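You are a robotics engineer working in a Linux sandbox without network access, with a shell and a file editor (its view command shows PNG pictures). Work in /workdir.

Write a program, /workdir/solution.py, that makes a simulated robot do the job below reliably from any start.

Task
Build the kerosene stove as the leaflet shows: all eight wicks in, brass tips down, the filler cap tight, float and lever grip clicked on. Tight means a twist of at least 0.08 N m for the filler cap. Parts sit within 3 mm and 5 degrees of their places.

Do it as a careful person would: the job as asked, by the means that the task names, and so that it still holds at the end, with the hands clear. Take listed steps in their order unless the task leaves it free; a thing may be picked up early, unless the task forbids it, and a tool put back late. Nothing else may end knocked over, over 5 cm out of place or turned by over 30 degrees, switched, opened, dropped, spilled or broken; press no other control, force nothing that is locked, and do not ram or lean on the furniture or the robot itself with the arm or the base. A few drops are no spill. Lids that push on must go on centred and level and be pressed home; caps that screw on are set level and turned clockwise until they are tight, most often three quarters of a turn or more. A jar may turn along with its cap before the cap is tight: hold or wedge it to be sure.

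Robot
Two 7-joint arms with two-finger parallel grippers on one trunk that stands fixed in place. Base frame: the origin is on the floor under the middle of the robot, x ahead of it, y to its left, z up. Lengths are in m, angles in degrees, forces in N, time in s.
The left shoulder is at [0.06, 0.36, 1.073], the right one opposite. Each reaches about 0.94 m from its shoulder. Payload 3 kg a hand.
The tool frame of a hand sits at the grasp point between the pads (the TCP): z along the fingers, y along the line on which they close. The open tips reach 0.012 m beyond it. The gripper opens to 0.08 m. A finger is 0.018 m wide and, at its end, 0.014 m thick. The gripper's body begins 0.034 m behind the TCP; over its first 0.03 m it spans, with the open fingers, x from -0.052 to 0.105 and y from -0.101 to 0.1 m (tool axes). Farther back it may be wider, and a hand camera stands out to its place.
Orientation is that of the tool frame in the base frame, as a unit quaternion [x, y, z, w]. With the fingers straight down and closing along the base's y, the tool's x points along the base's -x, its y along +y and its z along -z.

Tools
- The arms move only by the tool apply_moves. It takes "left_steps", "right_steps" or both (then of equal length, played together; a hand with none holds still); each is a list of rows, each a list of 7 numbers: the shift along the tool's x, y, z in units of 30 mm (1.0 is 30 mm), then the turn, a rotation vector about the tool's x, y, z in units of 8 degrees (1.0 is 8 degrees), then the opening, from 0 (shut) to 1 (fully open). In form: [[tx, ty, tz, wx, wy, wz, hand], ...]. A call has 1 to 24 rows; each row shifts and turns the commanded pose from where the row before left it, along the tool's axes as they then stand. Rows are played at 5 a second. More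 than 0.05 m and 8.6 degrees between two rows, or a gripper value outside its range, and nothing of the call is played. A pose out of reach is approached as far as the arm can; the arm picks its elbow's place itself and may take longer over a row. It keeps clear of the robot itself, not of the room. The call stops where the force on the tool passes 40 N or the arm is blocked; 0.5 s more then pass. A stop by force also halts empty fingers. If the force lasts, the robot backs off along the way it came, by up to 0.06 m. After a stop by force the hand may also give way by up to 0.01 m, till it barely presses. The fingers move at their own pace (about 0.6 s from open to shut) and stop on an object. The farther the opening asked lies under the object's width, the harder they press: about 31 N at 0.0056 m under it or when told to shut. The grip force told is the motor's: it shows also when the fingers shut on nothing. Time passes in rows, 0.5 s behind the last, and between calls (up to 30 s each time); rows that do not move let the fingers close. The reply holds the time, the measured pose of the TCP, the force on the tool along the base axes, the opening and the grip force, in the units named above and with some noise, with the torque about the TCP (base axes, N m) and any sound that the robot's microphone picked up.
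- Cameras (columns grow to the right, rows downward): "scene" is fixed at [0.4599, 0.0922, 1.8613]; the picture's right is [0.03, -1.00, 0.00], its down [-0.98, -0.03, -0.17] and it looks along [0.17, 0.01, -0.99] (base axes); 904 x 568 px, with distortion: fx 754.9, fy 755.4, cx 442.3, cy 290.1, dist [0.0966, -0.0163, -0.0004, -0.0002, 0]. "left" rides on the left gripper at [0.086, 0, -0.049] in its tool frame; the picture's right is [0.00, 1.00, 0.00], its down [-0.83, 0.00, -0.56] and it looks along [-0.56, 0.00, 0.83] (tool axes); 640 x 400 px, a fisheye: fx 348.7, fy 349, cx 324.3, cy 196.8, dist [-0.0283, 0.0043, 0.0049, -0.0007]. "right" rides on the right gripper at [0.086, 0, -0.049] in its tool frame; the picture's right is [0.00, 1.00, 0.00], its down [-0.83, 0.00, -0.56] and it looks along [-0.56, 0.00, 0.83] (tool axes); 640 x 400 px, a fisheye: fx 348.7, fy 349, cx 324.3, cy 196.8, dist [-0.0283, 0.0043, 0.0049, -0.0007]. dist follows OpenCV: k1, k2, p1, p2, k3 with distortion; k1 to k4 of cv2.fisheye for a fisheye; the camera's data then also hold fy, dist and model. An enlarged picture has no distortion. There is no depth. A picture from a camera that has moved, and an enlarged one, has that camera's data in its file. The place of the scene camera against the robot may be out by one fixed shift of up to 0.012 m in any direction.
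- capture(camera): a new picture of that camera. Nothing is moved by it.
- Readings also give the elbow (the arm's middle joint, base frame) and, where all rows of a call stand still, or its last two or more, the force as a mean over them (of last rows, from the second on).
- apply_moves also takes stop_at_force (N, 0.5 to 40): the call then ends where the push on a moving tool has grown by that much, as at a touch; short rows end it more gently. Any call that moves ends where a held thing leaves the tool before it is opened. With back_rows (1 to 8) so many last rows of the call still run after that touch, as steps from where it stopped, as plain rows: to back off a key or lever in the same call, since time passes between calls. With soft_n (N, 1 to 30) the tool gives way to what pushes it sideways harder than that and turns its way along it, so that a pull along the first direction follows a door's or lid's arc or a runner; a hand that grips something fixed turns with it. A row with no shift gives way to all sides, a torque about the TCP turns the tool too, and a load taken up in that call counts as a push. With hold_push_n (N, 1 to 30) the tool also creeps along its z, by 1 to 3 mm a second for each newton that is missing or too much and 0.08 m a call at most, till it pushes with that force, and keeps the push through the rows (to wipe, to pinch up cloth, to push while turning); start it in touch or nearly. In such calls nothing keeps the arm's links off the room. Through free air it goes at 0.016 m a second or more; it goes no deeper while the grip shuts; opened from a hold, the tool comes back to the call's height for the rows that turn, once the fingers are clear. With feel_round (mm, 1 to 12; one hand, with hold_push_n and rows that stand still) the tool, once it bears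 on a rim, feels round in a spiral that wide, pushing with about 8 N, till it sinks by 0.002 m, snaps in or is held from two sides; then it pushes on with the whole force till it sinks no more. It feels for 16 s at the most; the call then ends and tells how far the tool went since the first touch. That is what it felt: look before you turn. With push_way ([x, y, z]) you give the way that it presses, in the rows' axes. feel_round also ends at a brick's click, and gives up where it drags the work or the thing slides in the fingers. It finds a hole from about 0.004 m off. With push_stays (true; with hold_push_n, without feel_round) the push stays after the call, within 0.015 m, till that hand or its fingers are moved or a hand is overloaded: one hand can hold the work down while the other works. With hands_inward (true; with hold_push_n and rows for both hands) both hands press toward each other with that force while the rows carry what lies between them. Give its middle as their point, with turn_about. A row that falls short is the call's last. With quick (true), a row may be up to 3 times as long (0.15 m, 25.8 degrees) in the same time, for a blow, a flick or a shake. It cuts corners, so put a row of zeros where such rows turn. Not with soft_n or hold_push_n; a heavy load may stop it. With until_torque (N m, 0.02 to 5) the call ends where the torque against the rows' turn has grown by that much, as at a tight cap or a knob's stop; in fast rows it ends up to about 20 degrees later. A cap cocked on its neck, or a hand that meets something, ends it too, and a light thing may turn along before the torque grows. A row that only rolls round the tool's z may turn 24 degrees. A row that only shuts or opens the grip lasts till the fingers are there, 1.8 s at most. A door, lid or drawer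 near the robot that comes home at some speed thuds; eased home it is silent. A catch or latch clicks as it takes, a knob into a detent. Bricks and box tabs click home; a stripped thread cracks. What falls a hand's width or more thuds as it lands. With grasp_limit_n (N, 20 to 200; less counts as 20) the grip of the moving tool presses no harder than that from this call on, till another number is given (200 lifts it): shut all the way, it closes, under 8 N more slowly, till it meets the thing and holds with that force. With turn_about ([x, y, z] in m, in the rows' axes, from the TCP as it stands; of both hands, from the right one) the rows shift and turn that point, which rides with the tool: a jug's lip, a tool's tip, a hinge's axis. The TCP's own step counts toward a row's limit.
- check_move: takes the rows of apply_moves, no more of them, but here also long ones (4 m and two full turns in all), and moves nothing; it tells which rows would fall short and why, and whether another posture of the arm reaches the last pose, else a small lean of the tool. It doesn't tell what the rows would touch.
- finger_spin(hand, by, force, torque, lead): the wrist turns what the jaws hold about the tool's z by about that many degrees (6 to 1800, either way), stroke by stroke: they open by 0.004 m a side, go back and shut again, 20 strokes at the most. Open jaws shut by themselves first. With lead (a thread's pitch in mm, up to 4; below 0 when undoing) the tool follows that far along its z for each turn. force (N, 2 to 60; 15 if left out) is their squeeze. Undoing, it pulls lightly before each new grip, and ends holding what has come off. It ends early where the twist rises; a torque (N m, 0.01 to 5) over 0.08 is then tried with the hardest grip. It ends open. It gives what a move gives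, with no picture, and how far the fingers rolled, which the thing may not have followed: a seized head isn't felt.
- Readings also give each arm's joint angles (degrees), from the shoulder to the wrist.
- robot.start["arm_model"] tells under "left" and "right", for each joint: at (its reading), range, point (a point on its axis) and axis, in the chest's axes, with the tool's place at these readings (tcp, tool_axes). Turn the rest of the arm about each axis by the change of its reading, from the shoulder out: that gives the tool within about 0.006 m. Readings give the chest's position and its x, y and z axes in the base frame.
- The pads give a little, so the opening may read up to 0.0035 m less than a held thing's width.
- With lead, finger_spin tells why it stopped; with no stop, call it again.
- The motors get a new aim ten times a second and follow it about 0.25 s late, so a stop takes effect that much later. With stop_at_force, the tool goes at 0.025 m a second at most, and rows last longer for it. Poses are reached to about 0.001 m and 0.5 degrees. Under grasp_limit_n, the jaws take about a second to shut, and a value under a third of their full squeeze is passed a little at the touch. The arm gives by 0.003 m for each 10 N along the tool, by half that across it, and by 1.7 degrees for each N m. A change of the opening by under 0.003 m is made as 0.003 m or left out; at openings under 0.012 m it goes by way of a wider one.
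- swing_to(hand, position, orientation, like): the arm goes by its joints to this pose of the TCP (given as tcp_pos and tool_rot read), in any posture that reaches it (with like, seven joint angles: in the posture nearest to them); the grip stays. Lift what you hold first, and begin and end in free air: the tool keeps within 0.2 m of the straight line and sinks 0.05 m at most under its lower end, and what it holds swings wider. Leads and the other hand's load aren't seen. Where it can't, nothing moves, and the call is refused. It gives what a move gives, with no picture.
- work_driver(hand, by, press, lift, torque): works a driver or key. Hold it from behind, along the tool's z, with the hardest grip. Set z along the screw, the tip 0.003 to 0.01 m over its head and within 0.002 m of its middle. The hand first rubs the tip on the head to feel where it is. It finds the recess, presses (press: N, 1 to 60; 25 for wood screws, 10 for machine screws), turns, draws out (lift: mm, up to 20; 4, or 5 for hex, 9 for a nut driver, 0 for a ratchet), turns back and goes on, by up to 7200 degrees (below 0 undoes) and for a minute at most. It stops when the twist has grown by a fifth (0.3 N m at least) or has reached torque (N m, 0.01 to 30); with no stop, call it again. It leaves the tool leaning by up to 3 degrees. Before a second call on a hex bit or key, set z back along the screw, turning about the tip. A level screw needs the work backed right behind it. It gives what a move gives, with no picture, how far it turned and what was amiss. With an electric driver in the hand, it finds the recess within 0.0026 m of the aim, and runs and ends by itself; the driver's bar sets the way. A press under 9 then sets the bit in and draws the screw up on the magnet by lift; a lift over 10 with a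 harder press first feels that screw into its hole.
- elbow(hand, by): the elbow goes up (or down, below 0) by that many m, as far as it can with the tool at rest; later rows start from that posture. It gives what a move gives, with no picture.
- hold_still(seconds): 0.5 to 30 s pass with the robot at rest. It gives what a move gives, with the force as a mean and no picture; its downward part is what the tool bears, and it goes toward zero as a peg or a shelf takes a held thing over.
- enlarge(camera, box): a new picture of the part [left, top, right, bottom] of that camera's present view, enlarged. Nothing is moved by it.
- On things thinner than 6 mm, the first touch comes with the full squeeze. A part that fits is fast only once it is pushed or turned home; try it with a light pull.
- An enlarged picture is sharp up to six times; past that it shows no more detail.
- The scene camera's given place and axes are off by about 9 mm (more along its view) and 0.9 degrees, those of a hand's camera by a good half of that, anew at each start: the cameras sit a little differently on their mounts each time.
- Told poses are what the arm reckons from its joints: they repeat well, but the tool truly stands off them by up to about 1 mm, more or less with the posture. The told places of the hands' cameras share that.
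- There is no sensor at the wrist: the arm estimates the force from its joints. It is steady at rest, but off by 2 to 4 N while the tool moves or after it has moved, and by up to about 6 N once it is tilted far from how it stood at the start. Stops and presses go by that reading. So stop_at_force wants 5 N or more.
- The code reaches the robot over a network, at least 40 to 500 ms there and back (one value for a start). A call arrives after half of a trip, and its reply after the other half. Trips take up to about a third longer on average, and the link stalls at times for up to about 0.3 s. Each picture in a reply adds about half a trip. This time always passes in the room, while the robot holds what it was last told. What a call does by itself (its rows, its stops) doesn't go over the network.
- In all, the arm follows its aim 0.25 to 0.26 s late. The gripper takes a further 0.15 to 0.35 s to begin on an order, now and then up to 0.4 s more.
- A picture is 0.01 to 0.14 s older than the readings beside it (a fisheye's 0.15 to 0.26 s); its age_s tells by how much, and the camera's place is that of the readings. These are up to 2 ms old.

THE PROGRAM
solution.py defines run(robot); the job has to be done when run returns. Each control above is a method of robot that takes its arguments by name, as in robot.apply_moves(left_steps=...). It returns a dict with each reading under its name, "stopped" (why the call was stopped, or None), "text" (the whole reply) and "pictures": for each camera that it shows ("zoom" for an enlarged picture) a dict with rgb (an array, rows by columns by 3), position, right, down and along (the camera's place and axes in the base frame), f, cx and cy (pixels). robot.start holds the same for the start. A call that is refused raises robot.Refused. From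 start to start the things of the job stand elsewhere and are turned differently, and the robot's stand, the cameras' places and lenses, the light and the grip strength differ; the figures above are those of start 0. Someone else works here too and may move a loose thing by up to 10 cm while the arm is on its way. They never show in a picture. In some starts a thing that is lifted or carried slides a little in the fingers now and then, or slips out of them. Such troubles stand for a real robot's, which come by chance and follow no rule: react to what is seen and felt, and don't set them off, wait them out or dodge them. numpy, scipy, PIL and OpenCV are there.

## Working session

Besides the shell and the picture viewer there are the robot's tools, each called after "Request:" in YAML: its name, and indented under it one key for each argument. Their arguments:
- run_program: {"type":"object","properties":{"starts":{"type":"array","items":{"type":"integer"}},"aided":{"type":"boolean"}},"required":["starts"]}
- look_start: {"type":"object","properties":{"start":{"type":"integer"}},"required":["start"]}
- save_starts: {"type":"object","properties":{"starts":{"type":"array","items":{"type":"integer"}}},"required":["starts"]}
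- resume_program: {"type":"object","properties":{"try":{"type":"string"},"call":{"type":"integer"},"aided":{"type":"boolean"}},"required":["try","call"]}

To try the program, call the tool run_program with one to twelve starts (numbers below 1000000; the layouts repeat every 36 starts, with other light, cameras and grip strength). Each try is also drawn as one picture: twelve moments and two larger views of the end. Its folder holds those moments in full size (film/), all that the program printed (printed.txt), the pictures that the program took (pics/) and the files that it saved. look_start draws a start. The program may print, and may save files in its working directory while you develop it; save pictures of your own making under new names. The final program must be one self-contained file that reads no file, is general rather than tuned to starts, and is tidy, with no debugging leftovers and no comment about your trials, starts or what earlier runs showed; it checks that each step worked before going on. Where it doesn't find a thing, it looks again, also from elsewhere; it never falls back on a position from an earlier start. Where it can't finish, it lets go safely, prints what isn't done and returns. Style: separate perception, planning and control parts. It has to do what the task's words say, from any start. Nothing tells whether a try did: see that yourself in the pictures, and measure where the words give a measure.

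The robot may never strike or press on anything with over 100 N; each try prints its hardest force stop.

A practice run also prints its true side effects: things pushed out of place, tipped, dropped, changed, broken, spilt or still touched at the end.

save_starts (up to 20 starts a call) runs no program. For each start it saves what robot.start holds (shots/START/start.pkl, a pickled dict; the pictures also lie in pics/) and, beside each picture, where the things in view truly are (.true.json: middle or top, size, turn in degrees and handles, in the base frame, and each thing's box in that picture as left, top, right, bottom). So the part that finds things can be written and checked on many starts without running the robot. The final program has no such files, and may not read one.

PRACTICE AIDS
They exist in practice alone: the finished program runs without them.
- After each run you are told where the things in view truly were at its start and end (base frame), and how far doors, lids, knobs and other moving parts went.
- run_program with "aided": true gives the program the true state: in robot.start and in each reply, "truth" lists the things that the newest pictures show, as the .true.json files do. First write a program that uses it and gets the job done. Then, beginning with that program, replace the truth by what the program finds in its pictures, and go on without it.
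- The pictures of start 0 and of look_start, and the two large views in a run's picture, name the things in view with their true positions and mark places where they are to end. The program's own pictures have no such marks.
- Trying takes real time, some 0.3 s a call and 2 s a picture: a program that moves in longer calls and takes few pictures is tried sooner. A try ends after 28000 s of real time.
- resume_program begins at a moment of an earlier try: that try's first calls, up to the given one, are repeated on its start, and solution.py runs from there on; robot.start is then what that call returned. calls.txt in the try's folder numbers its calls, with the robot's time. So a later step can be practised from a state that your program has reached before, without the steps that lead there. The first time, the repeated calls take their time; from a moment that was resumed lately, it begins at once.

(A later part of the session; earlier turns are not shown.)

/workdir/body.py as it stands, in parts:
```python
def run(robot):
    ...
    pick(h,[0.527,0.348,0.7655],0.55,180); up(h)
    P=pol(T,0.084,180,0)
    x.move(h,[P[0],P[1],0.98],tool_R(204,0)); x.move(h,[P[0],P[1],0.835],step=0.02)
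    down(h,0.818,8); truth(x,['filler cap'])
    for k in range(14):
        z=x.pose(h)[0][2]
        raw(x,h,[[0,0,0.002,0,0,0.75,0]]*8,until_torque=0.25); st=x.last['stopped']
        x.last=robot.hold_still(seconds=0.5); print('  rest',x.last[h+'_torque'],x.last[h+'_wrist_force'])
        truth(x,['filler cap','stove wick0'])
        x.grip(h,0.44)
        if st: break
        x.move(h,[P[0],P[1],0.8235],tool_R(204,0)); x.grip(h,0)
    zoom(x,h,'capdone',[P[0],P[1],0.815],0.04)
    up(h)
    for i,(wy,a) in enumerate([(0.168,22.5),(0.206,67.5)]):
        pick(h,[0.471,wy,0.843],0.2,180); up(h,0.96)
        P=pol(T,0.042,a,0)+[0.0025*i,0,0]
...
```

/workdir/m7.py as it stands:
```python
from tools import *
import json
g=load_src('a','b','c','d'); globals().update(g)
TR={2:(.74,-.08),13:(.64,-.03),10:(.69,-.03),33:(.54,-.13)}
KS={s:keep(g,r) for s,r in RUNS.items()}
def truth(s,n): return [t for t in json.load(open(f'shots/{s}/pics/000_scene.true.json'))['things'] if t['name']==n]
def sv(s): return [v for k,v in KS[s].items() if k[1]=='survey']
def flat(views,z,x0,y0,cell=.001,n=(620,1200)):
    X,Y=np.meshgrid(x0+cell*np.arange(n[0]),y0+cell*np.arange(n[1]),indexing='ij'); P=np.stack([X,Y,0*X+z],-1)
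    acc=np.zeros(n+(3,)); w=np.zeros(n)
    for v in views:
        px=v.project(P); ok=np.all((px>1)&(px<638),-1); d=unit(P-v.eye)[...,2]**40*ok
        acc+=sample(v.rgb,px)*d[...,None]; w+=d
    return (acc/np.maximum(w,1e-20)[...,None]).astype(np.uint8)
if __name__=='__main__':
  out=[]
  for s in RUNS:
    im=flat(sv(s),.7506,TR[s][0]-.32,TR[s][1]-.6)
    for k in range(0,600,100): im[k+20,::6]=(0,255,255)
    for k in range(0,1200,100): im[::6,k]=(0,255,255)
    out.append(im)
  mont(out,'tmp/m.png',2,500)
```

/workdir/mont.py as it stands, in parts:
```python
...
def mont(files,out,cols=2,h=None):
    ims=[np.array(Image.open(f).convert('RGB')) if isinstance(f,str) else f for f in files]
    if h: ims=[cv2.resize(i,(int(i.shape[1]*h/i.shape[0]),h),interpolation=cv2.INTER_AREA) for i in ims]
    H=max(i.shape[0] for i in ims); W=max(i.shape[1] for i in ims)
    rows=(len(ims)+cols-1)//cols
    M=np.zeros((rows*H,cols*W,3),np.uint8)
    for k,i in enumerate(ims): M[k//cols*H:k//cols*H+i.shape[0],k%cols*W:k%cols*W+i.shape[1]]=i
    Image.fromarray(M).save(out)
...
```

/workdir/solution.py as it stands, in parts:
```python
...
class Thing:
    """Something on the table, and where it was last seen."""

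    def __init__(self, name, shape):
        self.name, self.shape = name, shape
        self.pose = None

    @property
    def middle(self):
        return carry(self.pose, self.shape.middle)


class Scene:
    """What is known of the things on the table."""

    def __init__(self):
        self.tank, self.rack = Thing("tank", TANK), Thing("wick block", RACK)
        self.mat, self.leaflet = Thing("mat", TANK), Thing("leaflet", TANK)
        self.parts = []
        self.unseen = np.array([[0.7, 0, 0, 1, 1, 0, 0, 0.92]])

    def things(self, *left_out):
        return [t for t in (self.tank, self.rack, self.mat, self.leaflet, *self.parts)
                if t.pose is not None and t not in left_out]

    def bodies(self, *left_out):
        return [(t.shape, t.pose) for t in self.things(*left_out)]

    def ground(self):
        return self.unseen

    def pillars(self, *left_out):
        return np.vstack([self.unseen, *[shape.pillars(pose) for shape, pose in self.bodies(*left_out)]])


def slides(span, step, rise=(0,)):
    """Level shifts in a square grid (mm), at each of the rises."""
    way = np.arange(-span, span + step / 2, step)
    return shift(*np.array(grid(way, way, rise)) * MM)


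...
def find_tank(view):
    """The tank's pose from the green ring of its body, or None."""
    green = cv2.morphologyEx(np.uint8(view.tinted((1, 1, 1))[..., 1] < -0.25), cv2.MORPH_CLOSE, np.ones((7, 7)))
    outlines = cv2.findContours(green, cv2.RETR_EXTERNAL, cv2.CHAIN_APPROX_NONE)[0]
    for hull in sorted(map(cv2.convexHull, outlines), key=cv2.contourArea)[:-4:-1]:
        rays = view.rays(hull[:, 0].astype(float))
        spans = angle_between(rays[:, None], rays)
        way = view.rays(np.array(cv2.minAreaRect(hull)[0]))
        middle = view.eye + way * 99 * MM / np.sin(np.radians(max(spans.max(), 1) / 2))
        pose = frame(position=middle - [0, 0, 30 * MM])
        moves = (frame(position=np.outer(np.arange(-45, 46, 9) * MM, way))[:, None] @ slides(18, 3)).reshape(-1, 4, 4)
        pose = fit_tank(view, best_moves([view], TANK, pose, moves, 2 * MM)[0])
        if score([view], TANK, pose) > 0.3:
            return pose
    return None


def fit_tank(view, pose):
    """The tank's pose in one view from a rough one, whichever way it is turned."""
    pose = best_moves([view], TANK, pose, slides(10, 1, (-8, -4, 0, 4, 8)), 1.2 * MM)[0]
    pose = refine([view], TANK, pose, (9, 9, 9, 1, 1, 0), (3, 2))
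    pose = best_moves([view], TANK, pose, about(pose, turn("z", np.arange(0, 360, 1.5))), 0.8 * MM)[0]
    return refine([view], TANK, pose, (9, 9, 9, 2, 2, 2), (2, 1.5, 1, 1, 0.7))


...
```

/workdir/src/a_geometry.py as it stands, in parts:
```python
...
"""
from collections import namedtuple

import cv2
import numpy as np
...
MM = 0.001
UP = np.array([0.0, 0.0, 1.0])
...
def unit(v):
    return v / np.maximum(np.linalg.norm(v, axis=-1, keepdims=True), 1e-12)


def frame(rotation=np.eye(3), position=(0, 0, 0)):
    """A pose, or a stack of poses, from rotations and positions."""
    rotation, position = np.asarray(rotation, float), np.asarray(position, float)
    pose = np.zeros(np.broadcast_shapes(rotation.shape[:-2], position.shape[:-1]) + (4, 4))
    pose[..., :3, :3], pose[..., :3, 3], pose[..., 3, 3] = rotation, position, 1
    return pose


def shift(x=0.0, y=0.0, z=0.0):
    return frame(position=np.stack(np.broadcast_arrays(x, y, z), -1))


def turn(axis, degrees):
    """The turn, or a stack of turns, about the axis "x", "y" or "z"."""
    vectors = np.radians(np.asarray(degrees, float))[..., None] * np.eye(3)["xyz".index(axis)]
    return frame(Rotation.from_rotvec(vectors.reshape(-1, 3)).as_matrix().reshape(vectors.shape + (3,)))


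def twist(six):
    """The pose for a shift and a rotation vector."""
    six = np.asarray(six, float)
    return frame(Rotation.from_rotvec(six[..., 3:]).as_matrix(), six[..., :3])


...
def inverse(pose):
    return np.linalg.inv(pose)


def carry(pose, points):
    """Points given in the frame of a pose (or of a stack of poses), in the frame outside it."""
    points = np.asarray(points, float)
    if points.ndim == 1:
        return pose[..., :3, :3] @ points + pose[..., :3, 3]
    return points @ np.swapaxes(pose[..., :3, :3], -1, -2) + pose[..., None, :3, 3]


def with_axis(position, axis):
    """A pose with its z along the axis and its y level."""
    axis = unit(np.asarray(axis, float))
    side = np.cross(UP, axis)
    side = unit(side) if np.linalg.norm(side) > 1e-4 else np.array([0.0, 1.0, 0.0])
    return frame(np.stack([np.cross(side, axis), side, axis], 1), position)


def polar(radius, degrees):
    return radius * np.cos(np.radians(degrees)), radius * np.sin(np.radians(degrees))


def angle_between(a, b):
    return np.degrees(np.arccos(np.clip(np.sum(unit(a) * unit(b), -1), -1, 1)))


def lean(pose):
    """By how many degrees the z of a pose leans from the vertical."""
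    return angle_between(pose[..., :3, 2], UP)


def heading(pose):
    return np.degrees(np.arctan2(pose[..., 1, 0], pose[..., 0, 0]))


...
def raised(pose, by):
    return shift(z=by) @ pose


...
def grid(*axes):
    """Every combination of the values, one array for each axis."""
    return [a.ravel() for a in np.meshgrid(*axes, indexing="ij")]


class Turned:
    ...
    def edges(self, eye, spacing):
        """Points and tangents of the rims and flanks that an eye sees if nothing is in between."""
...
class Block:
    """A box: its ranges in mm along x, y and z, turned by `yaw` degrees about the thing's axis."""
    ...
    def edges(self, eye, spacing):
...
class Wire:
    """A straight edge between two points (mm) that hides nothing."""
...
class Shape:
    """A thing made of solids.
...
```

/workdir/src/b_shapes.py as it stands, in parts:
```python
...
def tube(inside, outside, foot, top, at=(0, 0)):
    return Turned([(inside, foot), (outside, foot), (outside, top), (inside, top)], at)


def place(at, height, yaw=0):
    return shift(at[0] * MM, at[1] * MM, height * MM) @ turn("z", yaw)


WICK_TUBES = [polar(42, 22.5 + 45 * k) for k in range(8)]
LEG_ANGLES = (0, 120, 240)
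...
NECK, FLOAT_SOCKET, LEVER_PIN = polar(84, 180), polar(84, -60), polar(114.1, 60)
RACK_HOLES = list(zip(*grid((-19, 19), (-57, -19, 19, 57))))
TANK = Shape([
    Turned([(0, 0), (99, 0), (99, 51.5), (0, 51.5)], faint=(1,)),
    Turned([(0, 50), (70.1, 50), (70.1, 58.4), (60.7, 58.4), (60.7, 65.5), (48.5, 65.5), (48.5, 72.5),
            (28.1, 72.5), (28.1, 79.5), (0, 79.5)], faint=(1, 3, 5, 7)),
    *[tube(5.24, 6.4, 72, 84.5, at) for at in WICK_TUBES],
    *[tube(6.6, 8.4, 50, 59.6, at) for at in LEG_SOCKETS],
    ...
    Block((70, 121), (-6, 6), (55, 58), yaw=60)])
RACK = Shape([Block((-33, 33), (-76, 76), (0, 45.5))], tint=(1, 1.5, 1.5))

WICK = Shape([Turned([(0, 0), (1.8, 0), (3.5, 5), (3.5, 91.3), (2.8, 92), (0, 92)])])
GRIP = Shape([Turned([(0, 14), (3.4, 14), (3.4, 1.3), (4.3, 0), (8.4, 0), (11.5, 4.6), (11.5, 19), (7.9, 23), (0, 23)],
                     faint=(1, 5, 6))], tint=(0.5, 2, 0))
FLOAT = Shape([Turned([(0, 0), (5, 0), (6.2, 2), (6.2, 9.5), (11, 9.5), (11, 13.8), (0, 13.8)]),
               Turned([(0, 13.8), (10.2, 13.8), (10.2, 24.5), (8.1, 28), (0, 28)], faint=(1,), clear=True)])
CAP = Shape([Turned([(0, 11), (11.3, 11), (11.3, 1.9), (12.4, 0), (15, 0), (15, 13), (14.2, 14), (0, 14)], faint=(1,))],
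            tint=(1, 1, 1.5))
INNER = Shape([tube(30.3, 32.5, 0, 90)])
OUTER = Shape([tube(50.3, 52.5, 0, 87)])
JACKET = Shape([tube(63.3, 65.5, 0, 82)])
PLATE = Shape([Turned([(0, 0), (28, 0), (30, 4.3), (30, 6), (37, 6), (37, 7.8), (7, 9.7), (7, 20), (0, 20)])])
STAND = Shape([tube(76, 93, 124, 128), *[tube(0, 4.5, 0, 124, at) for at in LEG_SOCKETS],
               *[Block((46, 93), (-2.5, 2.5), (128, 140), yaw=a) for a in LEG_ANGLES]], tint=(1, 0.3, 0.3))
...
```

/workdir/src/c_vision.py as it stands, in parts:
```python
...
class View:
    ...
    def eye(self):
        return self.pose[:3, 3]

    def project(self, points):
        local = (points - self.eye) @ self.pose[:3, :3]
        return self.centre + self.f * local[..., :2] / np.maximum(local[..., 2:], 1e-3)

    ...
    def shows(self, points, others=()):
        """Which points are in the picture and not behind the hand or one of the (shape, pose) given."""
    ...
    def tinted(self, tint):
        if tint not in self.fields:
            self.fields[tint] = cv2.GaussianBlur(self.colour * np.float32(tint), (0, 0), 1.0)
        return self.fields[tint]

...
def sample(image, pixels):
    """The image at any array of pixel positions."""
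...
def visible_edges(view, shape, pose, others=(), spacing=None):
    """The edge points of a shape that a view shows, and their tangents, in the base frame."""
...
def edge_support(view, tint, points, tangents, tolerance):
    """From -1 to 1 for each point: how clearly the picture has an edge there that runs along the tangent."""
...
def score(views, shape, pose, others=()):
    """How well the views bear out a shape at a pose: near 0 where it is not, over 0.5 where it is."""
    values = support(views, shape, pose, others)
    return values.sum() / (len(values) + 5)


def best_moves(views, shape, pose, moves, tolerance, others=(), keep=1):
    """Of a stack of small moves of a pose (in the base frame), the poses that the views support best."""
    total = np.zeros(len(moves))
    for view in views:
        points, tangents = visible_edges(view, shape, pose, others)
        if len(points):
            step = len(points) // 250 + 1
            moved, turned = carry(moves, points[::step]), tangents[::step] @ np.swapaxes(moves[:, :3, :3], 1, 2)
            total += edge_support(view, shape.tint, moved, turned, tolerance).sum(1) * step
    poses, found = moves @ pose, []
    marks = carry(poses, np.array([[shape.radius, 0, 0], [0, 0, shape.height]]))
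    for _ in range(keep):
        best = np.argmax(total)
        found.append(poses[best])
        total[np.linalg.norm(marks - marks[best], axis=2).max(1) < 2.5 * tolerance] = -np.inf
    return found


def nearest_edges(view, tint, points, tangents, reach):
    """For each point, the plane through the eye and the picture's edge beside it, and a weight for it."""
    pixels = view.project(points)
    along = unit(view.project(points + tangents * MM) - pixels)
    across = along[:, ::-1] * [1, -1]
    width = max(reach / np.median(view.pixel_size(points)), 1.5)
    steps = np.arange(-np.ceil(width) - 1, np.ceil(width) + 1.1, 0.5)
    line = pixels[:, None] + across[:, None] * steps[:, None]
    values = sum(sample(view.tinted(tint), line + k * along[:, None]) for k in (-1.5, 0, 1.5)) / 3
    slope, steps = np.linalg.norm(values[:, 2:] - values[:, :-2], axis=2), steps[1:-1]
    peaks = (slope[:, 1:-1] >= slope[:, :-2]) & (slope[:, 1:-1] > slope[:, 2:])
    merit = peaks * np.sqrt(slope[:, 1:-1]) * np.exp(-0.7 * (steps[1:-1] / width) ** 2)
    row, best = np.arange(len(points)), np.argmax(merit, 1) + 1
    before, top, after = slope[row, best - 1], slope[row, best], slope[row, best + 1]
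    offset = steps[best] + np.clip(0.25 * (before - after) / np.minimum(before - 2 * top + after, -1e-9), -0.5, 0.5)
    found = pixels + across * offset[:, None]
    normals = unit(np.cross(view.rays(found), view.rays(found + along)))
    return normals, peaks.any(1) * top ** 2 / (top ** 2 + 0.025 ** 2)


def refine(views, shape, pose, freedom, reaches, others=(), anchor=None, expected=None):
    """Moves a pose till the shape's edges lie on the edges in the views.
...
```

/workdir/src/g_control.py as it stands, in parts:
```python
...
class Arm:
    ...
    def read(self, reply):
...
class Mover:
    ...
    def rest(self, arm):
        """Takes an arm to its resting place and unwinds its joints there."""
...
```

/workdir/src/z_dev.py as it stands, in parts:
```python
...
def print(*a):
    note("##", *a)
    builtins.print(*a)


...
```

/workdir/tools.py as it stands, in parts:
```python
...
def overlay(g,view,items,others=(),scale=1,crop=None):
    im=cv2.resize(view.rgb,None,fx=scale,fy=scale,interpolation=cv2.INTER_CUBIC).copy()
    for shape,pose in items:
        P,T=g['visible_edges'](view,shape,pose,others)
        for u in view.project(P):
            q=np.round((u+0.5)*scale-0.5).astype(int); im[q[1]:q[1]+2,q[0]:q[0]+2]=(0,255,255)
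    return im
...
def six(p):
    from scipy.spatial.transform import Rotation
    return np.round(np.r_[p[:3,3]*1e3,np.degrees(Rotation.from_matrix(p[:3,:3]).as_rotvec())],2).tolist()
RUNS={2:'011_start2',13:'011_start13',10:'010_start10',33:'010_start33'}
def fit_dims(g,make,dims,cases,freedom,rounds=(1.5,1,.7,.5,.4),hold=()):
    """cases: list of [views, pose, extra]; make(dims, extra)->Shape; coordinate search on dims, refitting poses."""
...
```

```bash
cd /workdir && python3 - <<'E'
import re
p='src/b_shapes.py'; s=open(p).read()
s=s.replace('''RACK = Shape([Block((-33, 33), (-76, 76), (0, 45.5))], tint=(1, 1.5, 1.5))
''','''RACK = Shape([Block((-35, 35), (-76, 76), (0, 45.3))], tint=(1, 1.5, 1.5))
MAT_THICKNESS = 10.6 * MM
MAT = Shape([Block((-170, 170), (-439, 439), (-0.2, 0))], tint=(1, 1.5, 1.5))
LEAFLET_ROOM = Shape([Block((x, 600), (-700, 700), (0, 1.75 * (x - 170))) for x in range(185, 336, 25)])
''')
s+='''PADS = Shape([Wire(np.multiply(start, (1, side, 1)), np.multiply(end, (1, side, 1))) for side in (-1, 1) for start, end in (
    ((8.7, 40.8, 9.7), (8.7, 52.5, 9.7)), ((8.7, 49.5, -4.6), (8.7, 49.5, 8.4)), ((8.7, 54.45, -3.6), (8.7, 54.45, 7.4)),
    ((8.7, 41, -5.4), (8.7, 47.5, -5.4)), ((-8.7, 40.8, -5.6), (-8.7, 47.5, -5.6)), ((-8, 48.4, -5.6), (7, 48.4, -5.6)),
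    ((-8.7, 40.15, -5.1), (-8.7, 40.15, 0.4)))], tint=(1, 0.3, 0.3))
PAD_HALF, PAD_MIDDLE = 9.3 * MM, 2.75 * MM


@dataclass
class Kind:
    """A kind of part. Lengths are in mm, heights from the part's foot."""
    name: str
    shape: Shape
    seats: list             # its places, in the tank's frame
    low: float              # how far down the fingertips may come
    width: float            # its thickness between the pads
    play: float             # how much wider the jaws open to come round it
    drops: tuple            # the heights over its seat from which it may be let go, the best first
    wall: float = 0         # how far from its axis it is held
    sides: int = 0          # how many ways round it fits; 0 for any
    colour: tuple = None    # of a small part: by which brightness, redness and yellowness it stands out
    fixing: str = None      # what is done to it on its seat


KINDS = [
    Kind("lever grip", GRIP, [place(LEVER_PIN, 58.4)], 5, 23, 14, (1.5,), colour=(0, 1, -0.3), fixing="click"),
    Kind("float", FLOAT, [place(FLOAT_SOCKET, 54.4)], 14.5, 20.4, 14, (3, 5), colour=(-1, 0, -0.5), fixing="click"),
    Kind("filler cap", CAP, [place(NECK, 57.4)], 2.5, 30, 12, (0.5,), colour=(0.2, -1.8, 1), fixing="screw"),
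    Kind("wick", WICK, [place(at, 8.4) for at in WICK_TUBES], 76, 7, 13, (30, 40, 50)),
    Kind("inner sleeve", INNER, [place((0, 0), 72.4)], 71, 65, 15, (1.5,)),
    Kind("outer sleeve", OUTER, [place((0, 0), 65.4)], 78, 2.2, 10, (2, 4, 6, 9, 13), wall=51.4),
    Kind("heat jacket", JACKET, [place((0, 0), 58.4)], 72, 2.2, 10, (20, 23, 26), wall=64.4),
    Kind("flame plate", PLATE, [place((0, 0), 156.4)], 10.5, 14, 14, (1.5,)),
    Kind("pot stand", STAND, [place((0, 0), 52.4)], 118, 17, 12, (2, 4), wall=84.5, sides=3)]
'''
open(p,'w').write(s)
p='src/a_geometry.py'; s=open(p).read()
s=s.replace("from collections import namedtuple\n","from collections import namedtuple\nfrom dataclasses import dataclass\n")
open(p,'w').write(s)
p='src/c_vision.py'; s=open(p).read()
a=s.index('def best_moves'); b=s.index('def nearest_edges')
s=s[:a]+'''def evidence(views, shape, pose, moves, tolerance, others=()):
    """For each of a stack of small moves (in the base frame), how much speaks for the shape at the moved pose."""
    total = np.zeros(len(moves))
    for view in views:
        points, tangents = visible_edges(view, shape, pose, others)
        if len(points):
            step = len(points) // 250 + 1
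            moved, turned = carry(moves, points[::step]), tangents[::step] @ np.swapaxes(moves[:, :3, :3], 1, 2)
            total += (edge_support(view, shape.tint, moved, turned, tolerance) - 0.3).sum(1) * step
    return total


def best_move(views, shape, pose, moves, tolerance, others=()):
    return moves[np.argmax(evidence(views, shape, pose, moves, tolerance, others))] @ pose


'''+s[b:]
open(p,'w').write(s)
E
cat > src/d_scene.py <<'E'


def slides(span, step, rise=(0,)):
    """Level shifts in a square grid (mm), at each of the rises."""
    way = np.arange(-span, span + step / 2, step)
    return shift(*np.array(grid(way, way, rise)) * MM)


def about(point, moves):
    """Moves about a point, as moves in the base frame."""
    return frame(position=point) @ moves @ frame(position=-point)


def find_tank(view):
    """The tank's pose from the green ring of its body, or None."""
    green = cv2.morphologyEx(np.uint8(view.tinted((1, 1, 1))[..., 1] < -0.25), cv2.MORPH_CLOSE, np.ones((7, 7)))
    outlines = cv2.findContours(green, cv2.RETR_EXTERNAL, cv2.CHAIN_APPROX_NONE)[0]
    for hull in sorted(map(cv2.convexHull, outlines), key=cv2.contourArea)[:-4:-1]:
        rays = view.rays(hull[:, 0].astype(float))
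        spans = angle_between(rays[:, None], rays)
        way = view.rays(np.array(cv2.minAreaRect(hull)[0]))
        middle = view.eye + way * 99 * MM / np.sin(np.radians(max(spans.max(), 1) / 2))
        pose = frame(position=middle - [0, 0, 30 * MM])
        moves = (frame(position=np.outer(np.arange(-45, 46, 9) * MM, way))[:, None] @ slides(18, 3)).reshape(-1, 4, 4)
        pose = fit_tank(view, best_move([view], TANK, pose, moves, 2 * MM))
        if score([view], TANK, pose) > 0.3:
            return pose
    return None


def fit_tank(view, pose):
    """The tank's pose in one view from a rough one, whichever way it is turned."""
    pose = best_move([view], TANK, pose, slides(10, 1, (-8, -4, 0, 4, 8)), 1.2 * MM)
    pose = refine([view], TANK, pose, (9, 9, 9, 1, 1, 0), (3, 2))
    pose = best_move([view], TANK, pose, about(pose[:3, 3], turn("z", np.arange(0, 360, 1.5))), 0.8 * MM)
    return refine([view], TANK, pose, (9, 9, 9, 2, 2, 2), (2, 1.5, 1, 1, 0.7))


def find_tcp(view):
    """Where a view of the open fingers has the point between their pads, in the camera's frame; or None."""
    view.hidden_by = []
    pose = best_move([view], PADS, view.tool, slides(12, 1.2, np.arange(-12, 12.1, 1.2)), 0.7 * MM)
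    pose = refine([view], PADS, pose, (3, 3, 3, 0.7, 0.7, 0.7), (1.5, 1, 0.7, 0.5))
    return carry(inverse(view.pose), pose[:3, 3]) if score([view], PADS, pose) > 0.5 else None


def calibrate(lens, views, sightings, tcp):
    """How a camera really sits on its mount, the tank's pose, and how far the views are still at odds.

    `sightings` are the tank's pose as each view has it, `tcp` is what find_tcp gave."""
    marks = np.array([[*polar(0.06, a), 0.075] for a in range(0, 360, 90)])
    seen = [carry(inverse(v.pose) @ pose, marks) for v, pose in zip(views, sightings)]

    def tank_pose(numbers):
        return shift(*numbers[6:9]) @ turn("z", numbers[9])

    def misses(numbers):
        mount = twist(numbers[:6])
        off = [carry(v.told @ mount, s) - carry(tank_pose(numbers), marks) for v, s in zip(views, seen)]
        pads = np.zeros(3) if tcp is None else 4 * carry(lens @ mount, tcp)
        return np.concatenate([np.ravel(off) / MM, pads / MM, numbers[:3] / (8 * MM), numbers[3:6] / 0.015])

    fit = least_squares(misses, [0, 0, 0, 0, 0, 0, *sightings[0][:3, 3], heading(sightings[0])], x_scale="jac")
    return twist(fit.x[:6]), tank_pose(fit.x), np.abs(fit.fun[:-9]).max() * MM


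def level_plane(centre, height, cell):
    """A grid of points over the table round the centre."""
    xs, ys = np.arange(-0.34, 0.25, cell), np.arange(-0.6, 0.6, cell)
    return np.stack(np.broadcast_arrays(xs[:, None], ys, height), -1) + centre


def peaks(values, count, apart):
    """The places of the highest peaks of a map."""
    tops = np.argwhere(values == cv2.dilate(values, np.ones((2 * apart + 1, 2 * apart + 1))))
    return [tuple(top) for top in tops[np.argsort(-values[tuple(tops.T)])[:count]]]


def outline_places(views, shape, rest, yaws, centre, count):
    """The poses at which a shape's outline from above shows best; it lies as in `rest`, turned by one of the yaws."""
    cell = 2 * MM
    points, tangents = shape.edges(carry(inverse(rest), 50 * UP), cell)
    points, tangents = carry(rest, points), tangents @ rest[:3, :3].T
    height = np.median(points[:, 2])
    level = np.abs(points[:, 2] - height) < 3 * MM
    plane = level_plane(centre, height, cell)
    field, seen_by = np.zeros((2,) + plane.shape[:2], np.float32), np.zeros(plane.shape[:2], np.float32)
    for view in views:
        seen = view.shows(plane.reshape(-1, 3)).reshape(seen_by.shape)
        if seen.any():
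            seen_by += seen
            for layer, way in zip(field, unit(np.array([[1.0, 0, 0], [1, 1, 0]]))):
                layer[seen] += edge_support(view, shape.tint, plane[seen], way, 0.8 * cell)
    field /= np.maximum(seen_by, 1)
    half, maps = int(np.linalg.norm(points[level, :2], axis=1).max() / cell) + 1, []
    for yaw in yaws:
        cells = np.round(carry(turn("z", yaw), points[level])[:, :2] / cell).astype(int) + half
        twice = 2 * (np.arctan2(tangents[level, 1], tangents[level, 0]) + np.radians(yaw))
        kernels = np.zeros((2, 2 * half + 1, 2 * half + 1), np.float32)
        np.add.at(kernels, (slice(None), *cells.T), [np.cos(twice), np.sin(twice)])
        maps.append(sum(cv2.filter2D(f, -1, k, borderType=cv2.BORDER_CONSTANT) for f, k in zip(field, kernels)))
    return [shift(*plane[top][:2], centre[2]) @ turn("z", yaws[np.argmax([m[top] for m in maps])]) @ rest
            for top in peaks(np.max(maps, 0), count, 5)]


def spot_places(views, colour, centre, others, count):
    """The points at which a small spot of a colour stands out best, where the views see past the other things."""
    plane = level_plane(centre, 0.01, 3 * MM)
    total, seen_by = np.zeros(plane.shape[:2], np.float32), np.zeros(plane.shape[:2], np.float32)
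    for view in views:
        seen = view.shows(plane.reshape(-1, 3), others).reshape(total.shape).astype(np.float32)
        values = seen * sample(view.tinted((1, 1, 1)) @ np.float32(colour), view.project(plane))
        spot, around = [cv2.GaussianBlur(values, (0, 0), blur) / (cv2.GaussianBlur(seen, (0, 0), blur) + 1e-6)
                        for blur in (1.5, 6)]
        total += seen * (spot - around)
        seen_by += seen
    return [plane[top] for top in peaks(total / (seen_by + 0.5), count, 5)]


ANY_AXES = [np.array([*polar(np.sin(np.radians(tilt)), yaw), np.cos(np.radians(tilt))])
            for tilt, count in ((0, 1), (20, 8), (40, 14), (65, 14), (93, 22), (120, 10), (150, 8), (180, 1))
            for yaw in np.arange(count) * 360 / count]


def any_poses(views, shape, point, floor, others, count):
    """The likeliest poses of a small thing that lies any way up near a point, on or just under the floor's height."""
    moves, skin, found = slides(7.5, 1.5, (-10.5, -7, -3.5, 0)), shape.skin(), []
    for axis in ANY_AXES:
        pose = with_axis([*point[:2], floor], axis) @ frame(position=-shape.middle)
        pose = raised(pose, floor - carry(pose, skin)[:, 2].min())
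        values = evidence(views, shape, pose, moves, 1.0 * MM, others)
        found.append((values.max(), moves[np.argmax(values)] @ pose))
    return [pose for _, pose in sorted(found, key=lambda entry: -entry[0])[:count]]


class Thing:
    """Something on the table, and where it was last seen."""

    def __init__(self, name, shape, kind=None):
        self.name, self.shape, self.kind = name, shape, kind
        self.pose = self.seat = None
        self.fitted = False

    @property
    def middle(self):
        return carry(self.pose, self.shape.middle)


class Scene:
    """What is known of the things on the table."""

    def __init__(self):
        self.tank, self.rack, self.mat = Thing("tank", TANK), Thing("wick block", RACK), Thing("mat", MAT)
        self.parts = [Thing(kind.name, kind.shape, kind) for kind in KINDS for _ in kind.seats]
        self.unseen = None

    def things(self, *left_out):
        return [t for t in (self.tank, self.rack, *self.parts) if t.pose is not None and t not in left_out]

    def bodies(self, *left_out):
        return [(t.shape, t.pose) for t in self.things(*left_out)]

    def ground(self):
        """The mat and the table as pillars, or the height up to which things may stand that are not yet seen."""
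        if self.unseen is not None:
            return np.array([[0, 0, 0, 2, 2, 0, 0, self.unseen]])
        return np.vstack([MAT.pillars(self.mat.pose), [0, 0, 0, 2, 2, 0, 0, self.mat.pose[2, 3] - MAT_THICKNESS]])

    def obstacles(self, *left_out):
        """All that stands on the ground as pillars, with the room behind the mat in which the leaflet leans."""
        pillars = [shape.pillars(pose) for shape, pose in self.bodies(*left_out)]
        if self.tank.pose is not None:
            mat = shift(-0.055) @ frame(position=self.tank.pose[:3, 3]) if self.mat.pose is None else self.mat.pose
            pillars.append(LEAFLET_ROOM.pillars(mat))
        return np.vstack([np.zeros((1, 8)), *pillars])

    def pillars(self, *left_out):
        return np.vstack([self.ground(), self.obstacles(*left_out)])

    def fit(self, views, thing, pose):
        """The pose of a thing near a rough one; upright and on the mat where the views come close to that."""
        shape, others, floor = thing.shape, self.bodies(thing), self.tank.pose[2, 3]
        spin = 5 if thing.kind is None or thing.kind.sides else 0
        if thing.kind and thing.kind.sides:
            turns = about(pose[:3, 3], turn("z", np.arange(0, 360 / thing.kind.sides, 2)))
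            pose = best_move(views, shape, pose, turns, 2 * MM, others)
        small = thing.kind and thing.kind.colour
        anchor = pose @ shift(z=shape.height * (0.5 if small else 0.9))
        tilt = 15 if small else 5
        pose = refine(views, shape, pose, (5, 5, 5, tilt, tilt, spin), (2, 1.5, 1, 1, 0.7) if small else (5, 4, 3, 2, 1, 1),
                      others, anchor)
        if lean(pose) < (8 if small else 2.5) and abs(pose[2, 3] - floor) < 3 * MM:
            upright = shift(*carry(pose, shape.middle)[:2], floor) @ turn("z", heading(pose))
            pose = refine(views, shape, upright, (3, 3, 0, 0, 0, spin), (1.5, 1, 0.7), others)
        return pose

    def rough_poses(self, views, thing):
        """Poses at which a loose thing might be."""
        centre, shape, kind = self.tank.pose[:3, 3], thing.shape, thing.kind
        if thing is self.mat:
            return outline_places(views, shape, np.eye(4), np.arange(-12, 12.1, 0.5), centre, 1)
        if thing is self.rack:
            return outline_places(views, shape, np.eye(4), np.arange(0, 180, 4), centre, 5)
        if kind.colour:
            others = self.bodies(thing)
            return [pose for point in spot_places(views, kind.colour, centre, others, 3)
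                    for pose in any_poses([v for v in views if v.shows(point[None], others)[0]][:4], shape, point,
                                          centre[2], others, 3)]
        if shape is WICK:
            return [self.rack.pose @ place(at, 0) for at in RACK_HOLES]
        return outline_places(views, shape, np.eye(4), [0], centre, 6)

    def find(self, views, thing):
        """Looks for a loose thing all over the table; its pose is None if the views don't show it."""
        thing.pose, best = None, 0.3
        for pose in self.rough_poses(views, thing):
            if thing is self.mat or all(np.linalg.norm((pose - t.pose)[:2, 3]) > 0.7 * t.shape.radius
                                        for t in self.things(thing, self.rack)):
                pose = self.fit(views, thing, pose)
                value = score(views, thing.shape, pose, self.bodies(thing))
                DBG.append((thing.name, round(value, 2)))
                if value > best:
                    thing.pose, best = pose, value
                    if thing.shape is WICK:
                        break


DBG = []
E
cat > t1.py <<'E'
from m7 import *
import time
out=[]
for s in map(int,sys.argv[1:]):
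    sc=Scene(); sc.tank.pose=KS[s]['right','mount'][1]; views=sv(s)
    for t in [sc.mat,sc.rack]+sorted(sc.parts,key=lambda p:-p.shape.size):
        t0=time.time(); DBG.clear(); sc.find(views,t)
        if t.pose is None: print(s,t.name,'NONE',DBG); continue
        tn={'wick':'stove wick','float':'oil float'}.get(t.name,t.name); tr=truth(s,tn)
        if tr:
            c=min(tr,key=lambda a:np.linalg.norm(a['centre']-t.middle)); e=((t.middle-c['centre'])*1e3).round(1),c['tilt']
        else: e=six(inverse(sc.tank.pose)@t.pose)
        print(s,t.name,e,round(lean(t.pose)),[v for _,v in DBG],round(time.time()-t0,1))
    pickle.dump([(t.name,t.pose) for t in sc.things()],open(f'tmp/poses{s}.pkl','wb'))
E
python3 t1.py 13 > tmp/o1.txt 2>&1 & python3 t1.py 10 > tmp/o2.txt 2>&1; wait; cat tmp/o1.txt tmp/o2.txt
```

```text
13 mat [-53.62, 0.11, -3.13, 0.02, 0.89, 0.16] 1 [np.float64(0.8)] 6.7
13 wick block [-148.9, 206.85, 0.0, -0.0, -0.0, 0.24] 0 [np.float64(0.72), np.float64(0.47), np.float64(0.34), np.float64(0.32), np.float64(0.36)] 4.7
13 pot stand (array([-0.9,  0.1, -5.8]), 0) 0 [np.float64(0.8)] 2.7
13 heat jacket (array([-1.3,  0.5, -0.2]), 0) 0 [np.float64(0.81), np.float64(0.3)] 3.8
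13 outer sleeve (array([-0.9,  0.5,  0.3]), 0) 0 [np.float64(0.85)] 2.5
13 inner sleeve (array([-1. ,  0.6, -0.2]), 0) 0 [np.float64(0.83), np.float64(0.17), np.float64(0.29), np.float64(0.15), np.float64(0.33)] 3.9
13 wick (array([-0.7, -0. , -0.2]), 0) 0 [np.float64(0.74)] 0.5
13 wick (array([-0.7, -0. , -0.2]), 0) 0 [np.float64(0.74)] 0.4
13 wick (array([-0.7, -0. , -0.2]), 0) 0 [np.float64(0.78)] 0.4
13 wick (array([-0.8, -0. , -0.2]), 0) 0 [np.float64(0.78)] 0.5
13 wick (array([-0.8, -0. , -0.2]), 0) 0 [np.float64(0.78)] 0.5
13 wick (array([-0.7, -0. , -0.2]), 0) 0 [np.float64(0.76)] 0.5
13 wick (array([-0.7, -0. , -0.2]), 0) 0 [np.float64(0.76)] 0.5
13 wick (array([-0.7, -0. , -0.2]), 0) 0 [np.float64(0.76)] 0.5
13 flame plate (array([-1.1,  0.8, -1.5]), 0) 3 [np.float64(0.89), np.float64(0.45)] 4.3
13 float (array([ 21.8, 373.2,  -7.4]), 96) 95 [np.float64(0.07), np.float64(0.14), np.float64(0.13), np.float64(0.62), np.float64(0.6), np.float64(0.61)] 9.7
13 filler cap (array([-1.1,  1.5, -3.9]), 40) 26 [np.float64(0.55), np.float64(0.5), np.float64(0.41), np.float64(0.68), np.float64(0.83), np.float64(0.82), np.float64(0.35), np.float64(0.32), np.float64(0.31)] 13.5
13 lever grip (array([-2. ,  0.5, -2.4]), 0) 87 [np.float64(0.67), np.float64(0.45), np.float64(0.68), np.float64(0.52), np.float64(0.54), np.float64(0.52), np.float64(0.18), np.float64(0.19), np.float64(0.16)] 11.8
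10 mat [-54.33, 0.24, -3.14, 0.09, 1.03, 0.06] 1 [np.float64(0.84)] 7.1
10 wick block [-148.54, 202.99, -2.13, -0.26, -3.93, 0.04] 4 [np.float64(0.67), np.float64(0.19), np.float64(0.37), np.float64(0.46), np.float64(0.23)] 4.4
10 pot stand (array([ 5.3, -4.8,  3.4]), 5) 0 [np.float64(0.35), np.float64(0.26)] 4.0
10 heat jacket (array([ 0.4, -1.1, -0.6]), 0) 0 [np.float64(0.89), np.float64(0.33)] 3.6
10 outer sleeve (array([ 0.6, -0.7, -0.1]), 0) 0 [np.float64(0.86), np.float64(0.1)] 3.2
10 inner sleeve (array([ 0.3, -0.6, -0.6]), 0) 0 [np.float64(0.81), np.float64(0.32), np.float64(0.08), np.float64(0.15), np.float64(0.25)] 3.3
10 wick (array([ 0.3, -0.5, -0.6]), 0) 0 [np.float64(0.77)] 0.5
10 wick (array([ 0.3, -0.4, -0.6]), 0) 0 [np.float64(0.76)] 0.5
10 wick (array([ 0.3, -0.4, -0.6]), 0) 0 [np.float64(0.76)] 0.5
10 wick (array([ 0.3, -0.4, -0.6]), 0) 0 [np.float64(0.78)] 0.5
10 wick (array([ 0.3, -0.4, -0.6]), 0) 0 [np.float64(0.74)] 0.5
10 wick (array([ 0.3, -0.4, -0.6]), 0) 0 [np.float64(0.74)] 0.7
10 wick (array([ 0.3, -0.4, -0.6]), 0) 0 [np.float64(0.74)] 0.7
10 wick (array([ 0.3, -0.4, -0.6]), 0) 0 [np.float64(0.74)] 0.8
10 flame plate (array([ 0.5, -0.6, -0.6]), 0) 0 [np.float64(0.91), np.float64(-0.02), np.float64(0.11)] 5.3
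10 float (array([  8.4, 211.5, -10.1]), 96) 83 [np.float64(0.43), np.float64(0.59), np.float64(0.67), np.float64(0.41), np.float64(0.42), np.float64(0.5), np.float64(0.26), np.float64(0.27), np.float64(0.24)] 10.9
10 filler cap (array([-0.5, -0. , -4.4]), 0) 174 [np.float64(0.77), np.float64(0.8), np.float64(0.77), np.float64(0.37), np.float64(0.45), np.float64(0.42), np.float64(0.39), np.float64(0.42), np.float64(0.36)] 9.4
10 lever grip (array([-0.3,  0.1, -0.7]), 0) 86 [np.float64(0.77), np.float64(0.61), np.float64(0.76), np.float64(0.7), np.float64(0.58), np.float64(0.07), np.float64(0.64), np.float64(0.47), np.float64(0.48)] 8.9
```

```bash
cd /workdir && cat > t2.py <<'E'
from m7 import *
def allv(s): return [v for k,v in KS[s].items() if k[1] in('survey','tank') or k in('leaflet','overview')]
def mk(d,e):
    return Shape([tube(d['ri'],d['ro'],d['z0'],d['z1']),*[tube(0,d['rl'],0,d['z0'],polar(d['R'],a)) for a in LEG_ANGLES],
      *[Block((d['f0'],d['f1']),(-d['ft'],d['ft']),(d['z1'],d['z2']),yaw=a) for a in LEG_ANGLES]],tint=(1,.3,.3))
cases=[]
for s in (2,13,33):
    t=truth(s,'pot stand')[0]; p=shift(*t['centre'][:2],.7503)
    d=dict(ri=76,ro=93,z0=118,z1=122,rl=4.5,R=85.4,f0=46,f1=93,ft=2.5,z2=140)
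    p=best_move(sv(s),mk(d,0),p,about(p[:3,3],turn('z',np.arange(0,120,1.))),2*MM); cases.append([allv(s),p,None]); print(t['yaw'],heading(p))
d=fit_dims(g,mk,d,cases,[2,2,0,0,0,2],rounds=(4,3,2,1.5,1,1,.7)); print(d,[six(c[1]) for c in cases])
out=[]
for c in cases[1:2]:
    for v in c[0]:
        if v.shows(carry(c[1],[0,0,.1])[None])[0]: out.append(overlay(g,v,[(mk(d,0),c[1])]))
mont(out[:6],'tmp/m.png',3,0)
E
cat > t3.py <<'E'
from m7 import *
def allv(s): return [v for k,v in KS[s].items() if k[1] in('survey','tank') or k in('leaflet','overview')]
for n,d in (('inner sleeve',dict(ri=30.3,ro=32.5,z=90)),('outer sleeve',dict(ri=50.3,ro=52.5,z=87)),('heat jacket',dict(ri=63.3,ro=65.5,z=82))):
    cases=[[allv(s),shift(*truth(s,n)[0]['centre'][:2],.7503),None] for s in RUNS]
    print(n,fit_dims(g,lambda d,e:Shape([tube(d['ri'],d['ro'],0,d['z'])]),d,cases,[2,2,0,0,0,0],rounds=(1.5,1,.7)))
for s in RUNS:
    sc=Scene(); sc.tank.pose=KS[s]['right','mount'][1]; views=sv(s)
    others=[(TANK,sc.tank.pose),(RACK,sc.tank.pose@shift(-.149,.205))]+[(k.shape,shift(*truth(s,k.name)[0]['centre'][:2],.7503)) for k in KINDS[4:8]]
    for k in KINDS[:3]:
        c=np.array(truth(s,{'float':'oil float'}.get(k.name,k.name))[0]['centre'])
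        print(s,k.name,[np.round((p-c)[:2]*1e3).tolist() for p in spot_places(views,k.colour,sc.tank.pose[:3,3],others,5)])
E
python3 t2.py > tmp/o1.txt 2>&1 & python3 t3.py > tmp/o2.txt 2>&1; wait; cat tmp/o1.txt tmp/o2.txt
```

```text
113.0 83.0
-41.0 49.00000000000001
-18.0 71.00000000000001
{'ri': 76.0, 'ro': 92.75, 'z0': 118.75, 'z1': 123.25, 'rl': 4.5, 'R': 86.15, 'f0': 46.67, 'f1': 91.75, 'ft': 2.25, 'z2': 139.75} [[753.81, 231.24, 750.3, 0.0, -0.0, 83.12], [684.24, 302.12, 750.3, 0.0, -0.0, 49.39], [554.52, 154.02, 750.3, -0.0, 0.0, 72.2]]
inner sleeve {'ri': 30.3, 'ro': 32.3, 'z': 90.17}
outer sleeve {'ri': 50.42, 'ro': 52.5, 'z': 87.08}
heat jacket {'ri': 62.92, 'ro': 65.12, 'z': 81.88}
2 lever grip [[4.0, 2.0], [475.0, -361.0], [118.0, -82.0], [454.0, -202.0], [-14.0, -580.0]]
2 float [[132.0, -229.0], [9.0, 206.0], [-3.0, 8.0], [105.0, -349.0], [153.0, 23.0]]
2 filler cap [[366.0, -160.0], [0.0, 2.0], [-87.0, 35.0], [-39.0, 50.0], [-81.0, 68.0]]
13 lever grip [[-5.0, 4.0], [73.0, -320.0], [-32.0, -641.0], [-38.0, -695.0], [-47.0, -665.0]]
13 float [[24.0, 378.0], [147.0, -57.0], [135.0, 453.0], [15.0, -48.0], [144.0, -120.0]]
13 filler cap [[421.0, -359.0], [4.0, -5.0], [16.0, -38.0], [25.0, -74.0], [-11.0, -71.0]]
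10 lever grip [[1.0, 2.0], [-83.0, -928.0], [373.0, -331.0], [-131.0, -802.0], [-134.0, 128.0]]
10 float [[10.0, 218.0], [43.0, -433.0], [-5.0, -1.0], [151.0, 38.0], [136.0, -292.0]]
10 filler cap [[1.0, -6.0], [397.0, 57.0], [415.0, 84.0], [22.0, 384.0], [67.0, 66.0]]
33 lever grip [[2.0, 3.0], [-160.0, -567.0], [-130.0, -741.0], [-37.0, -177.0], [-163.0, 315.0]]
33 float [[7.0, 0.0], [-212.0, -276.0], [124.0, -117.0], [-212.0, 465.0], [-212.0, -219.0]]
33 filler cap [[404.0, -170.0], [-7.0, 1.0], [92.0, -98.0], [92.0, -119.0], [188.0, 1.0]]
```

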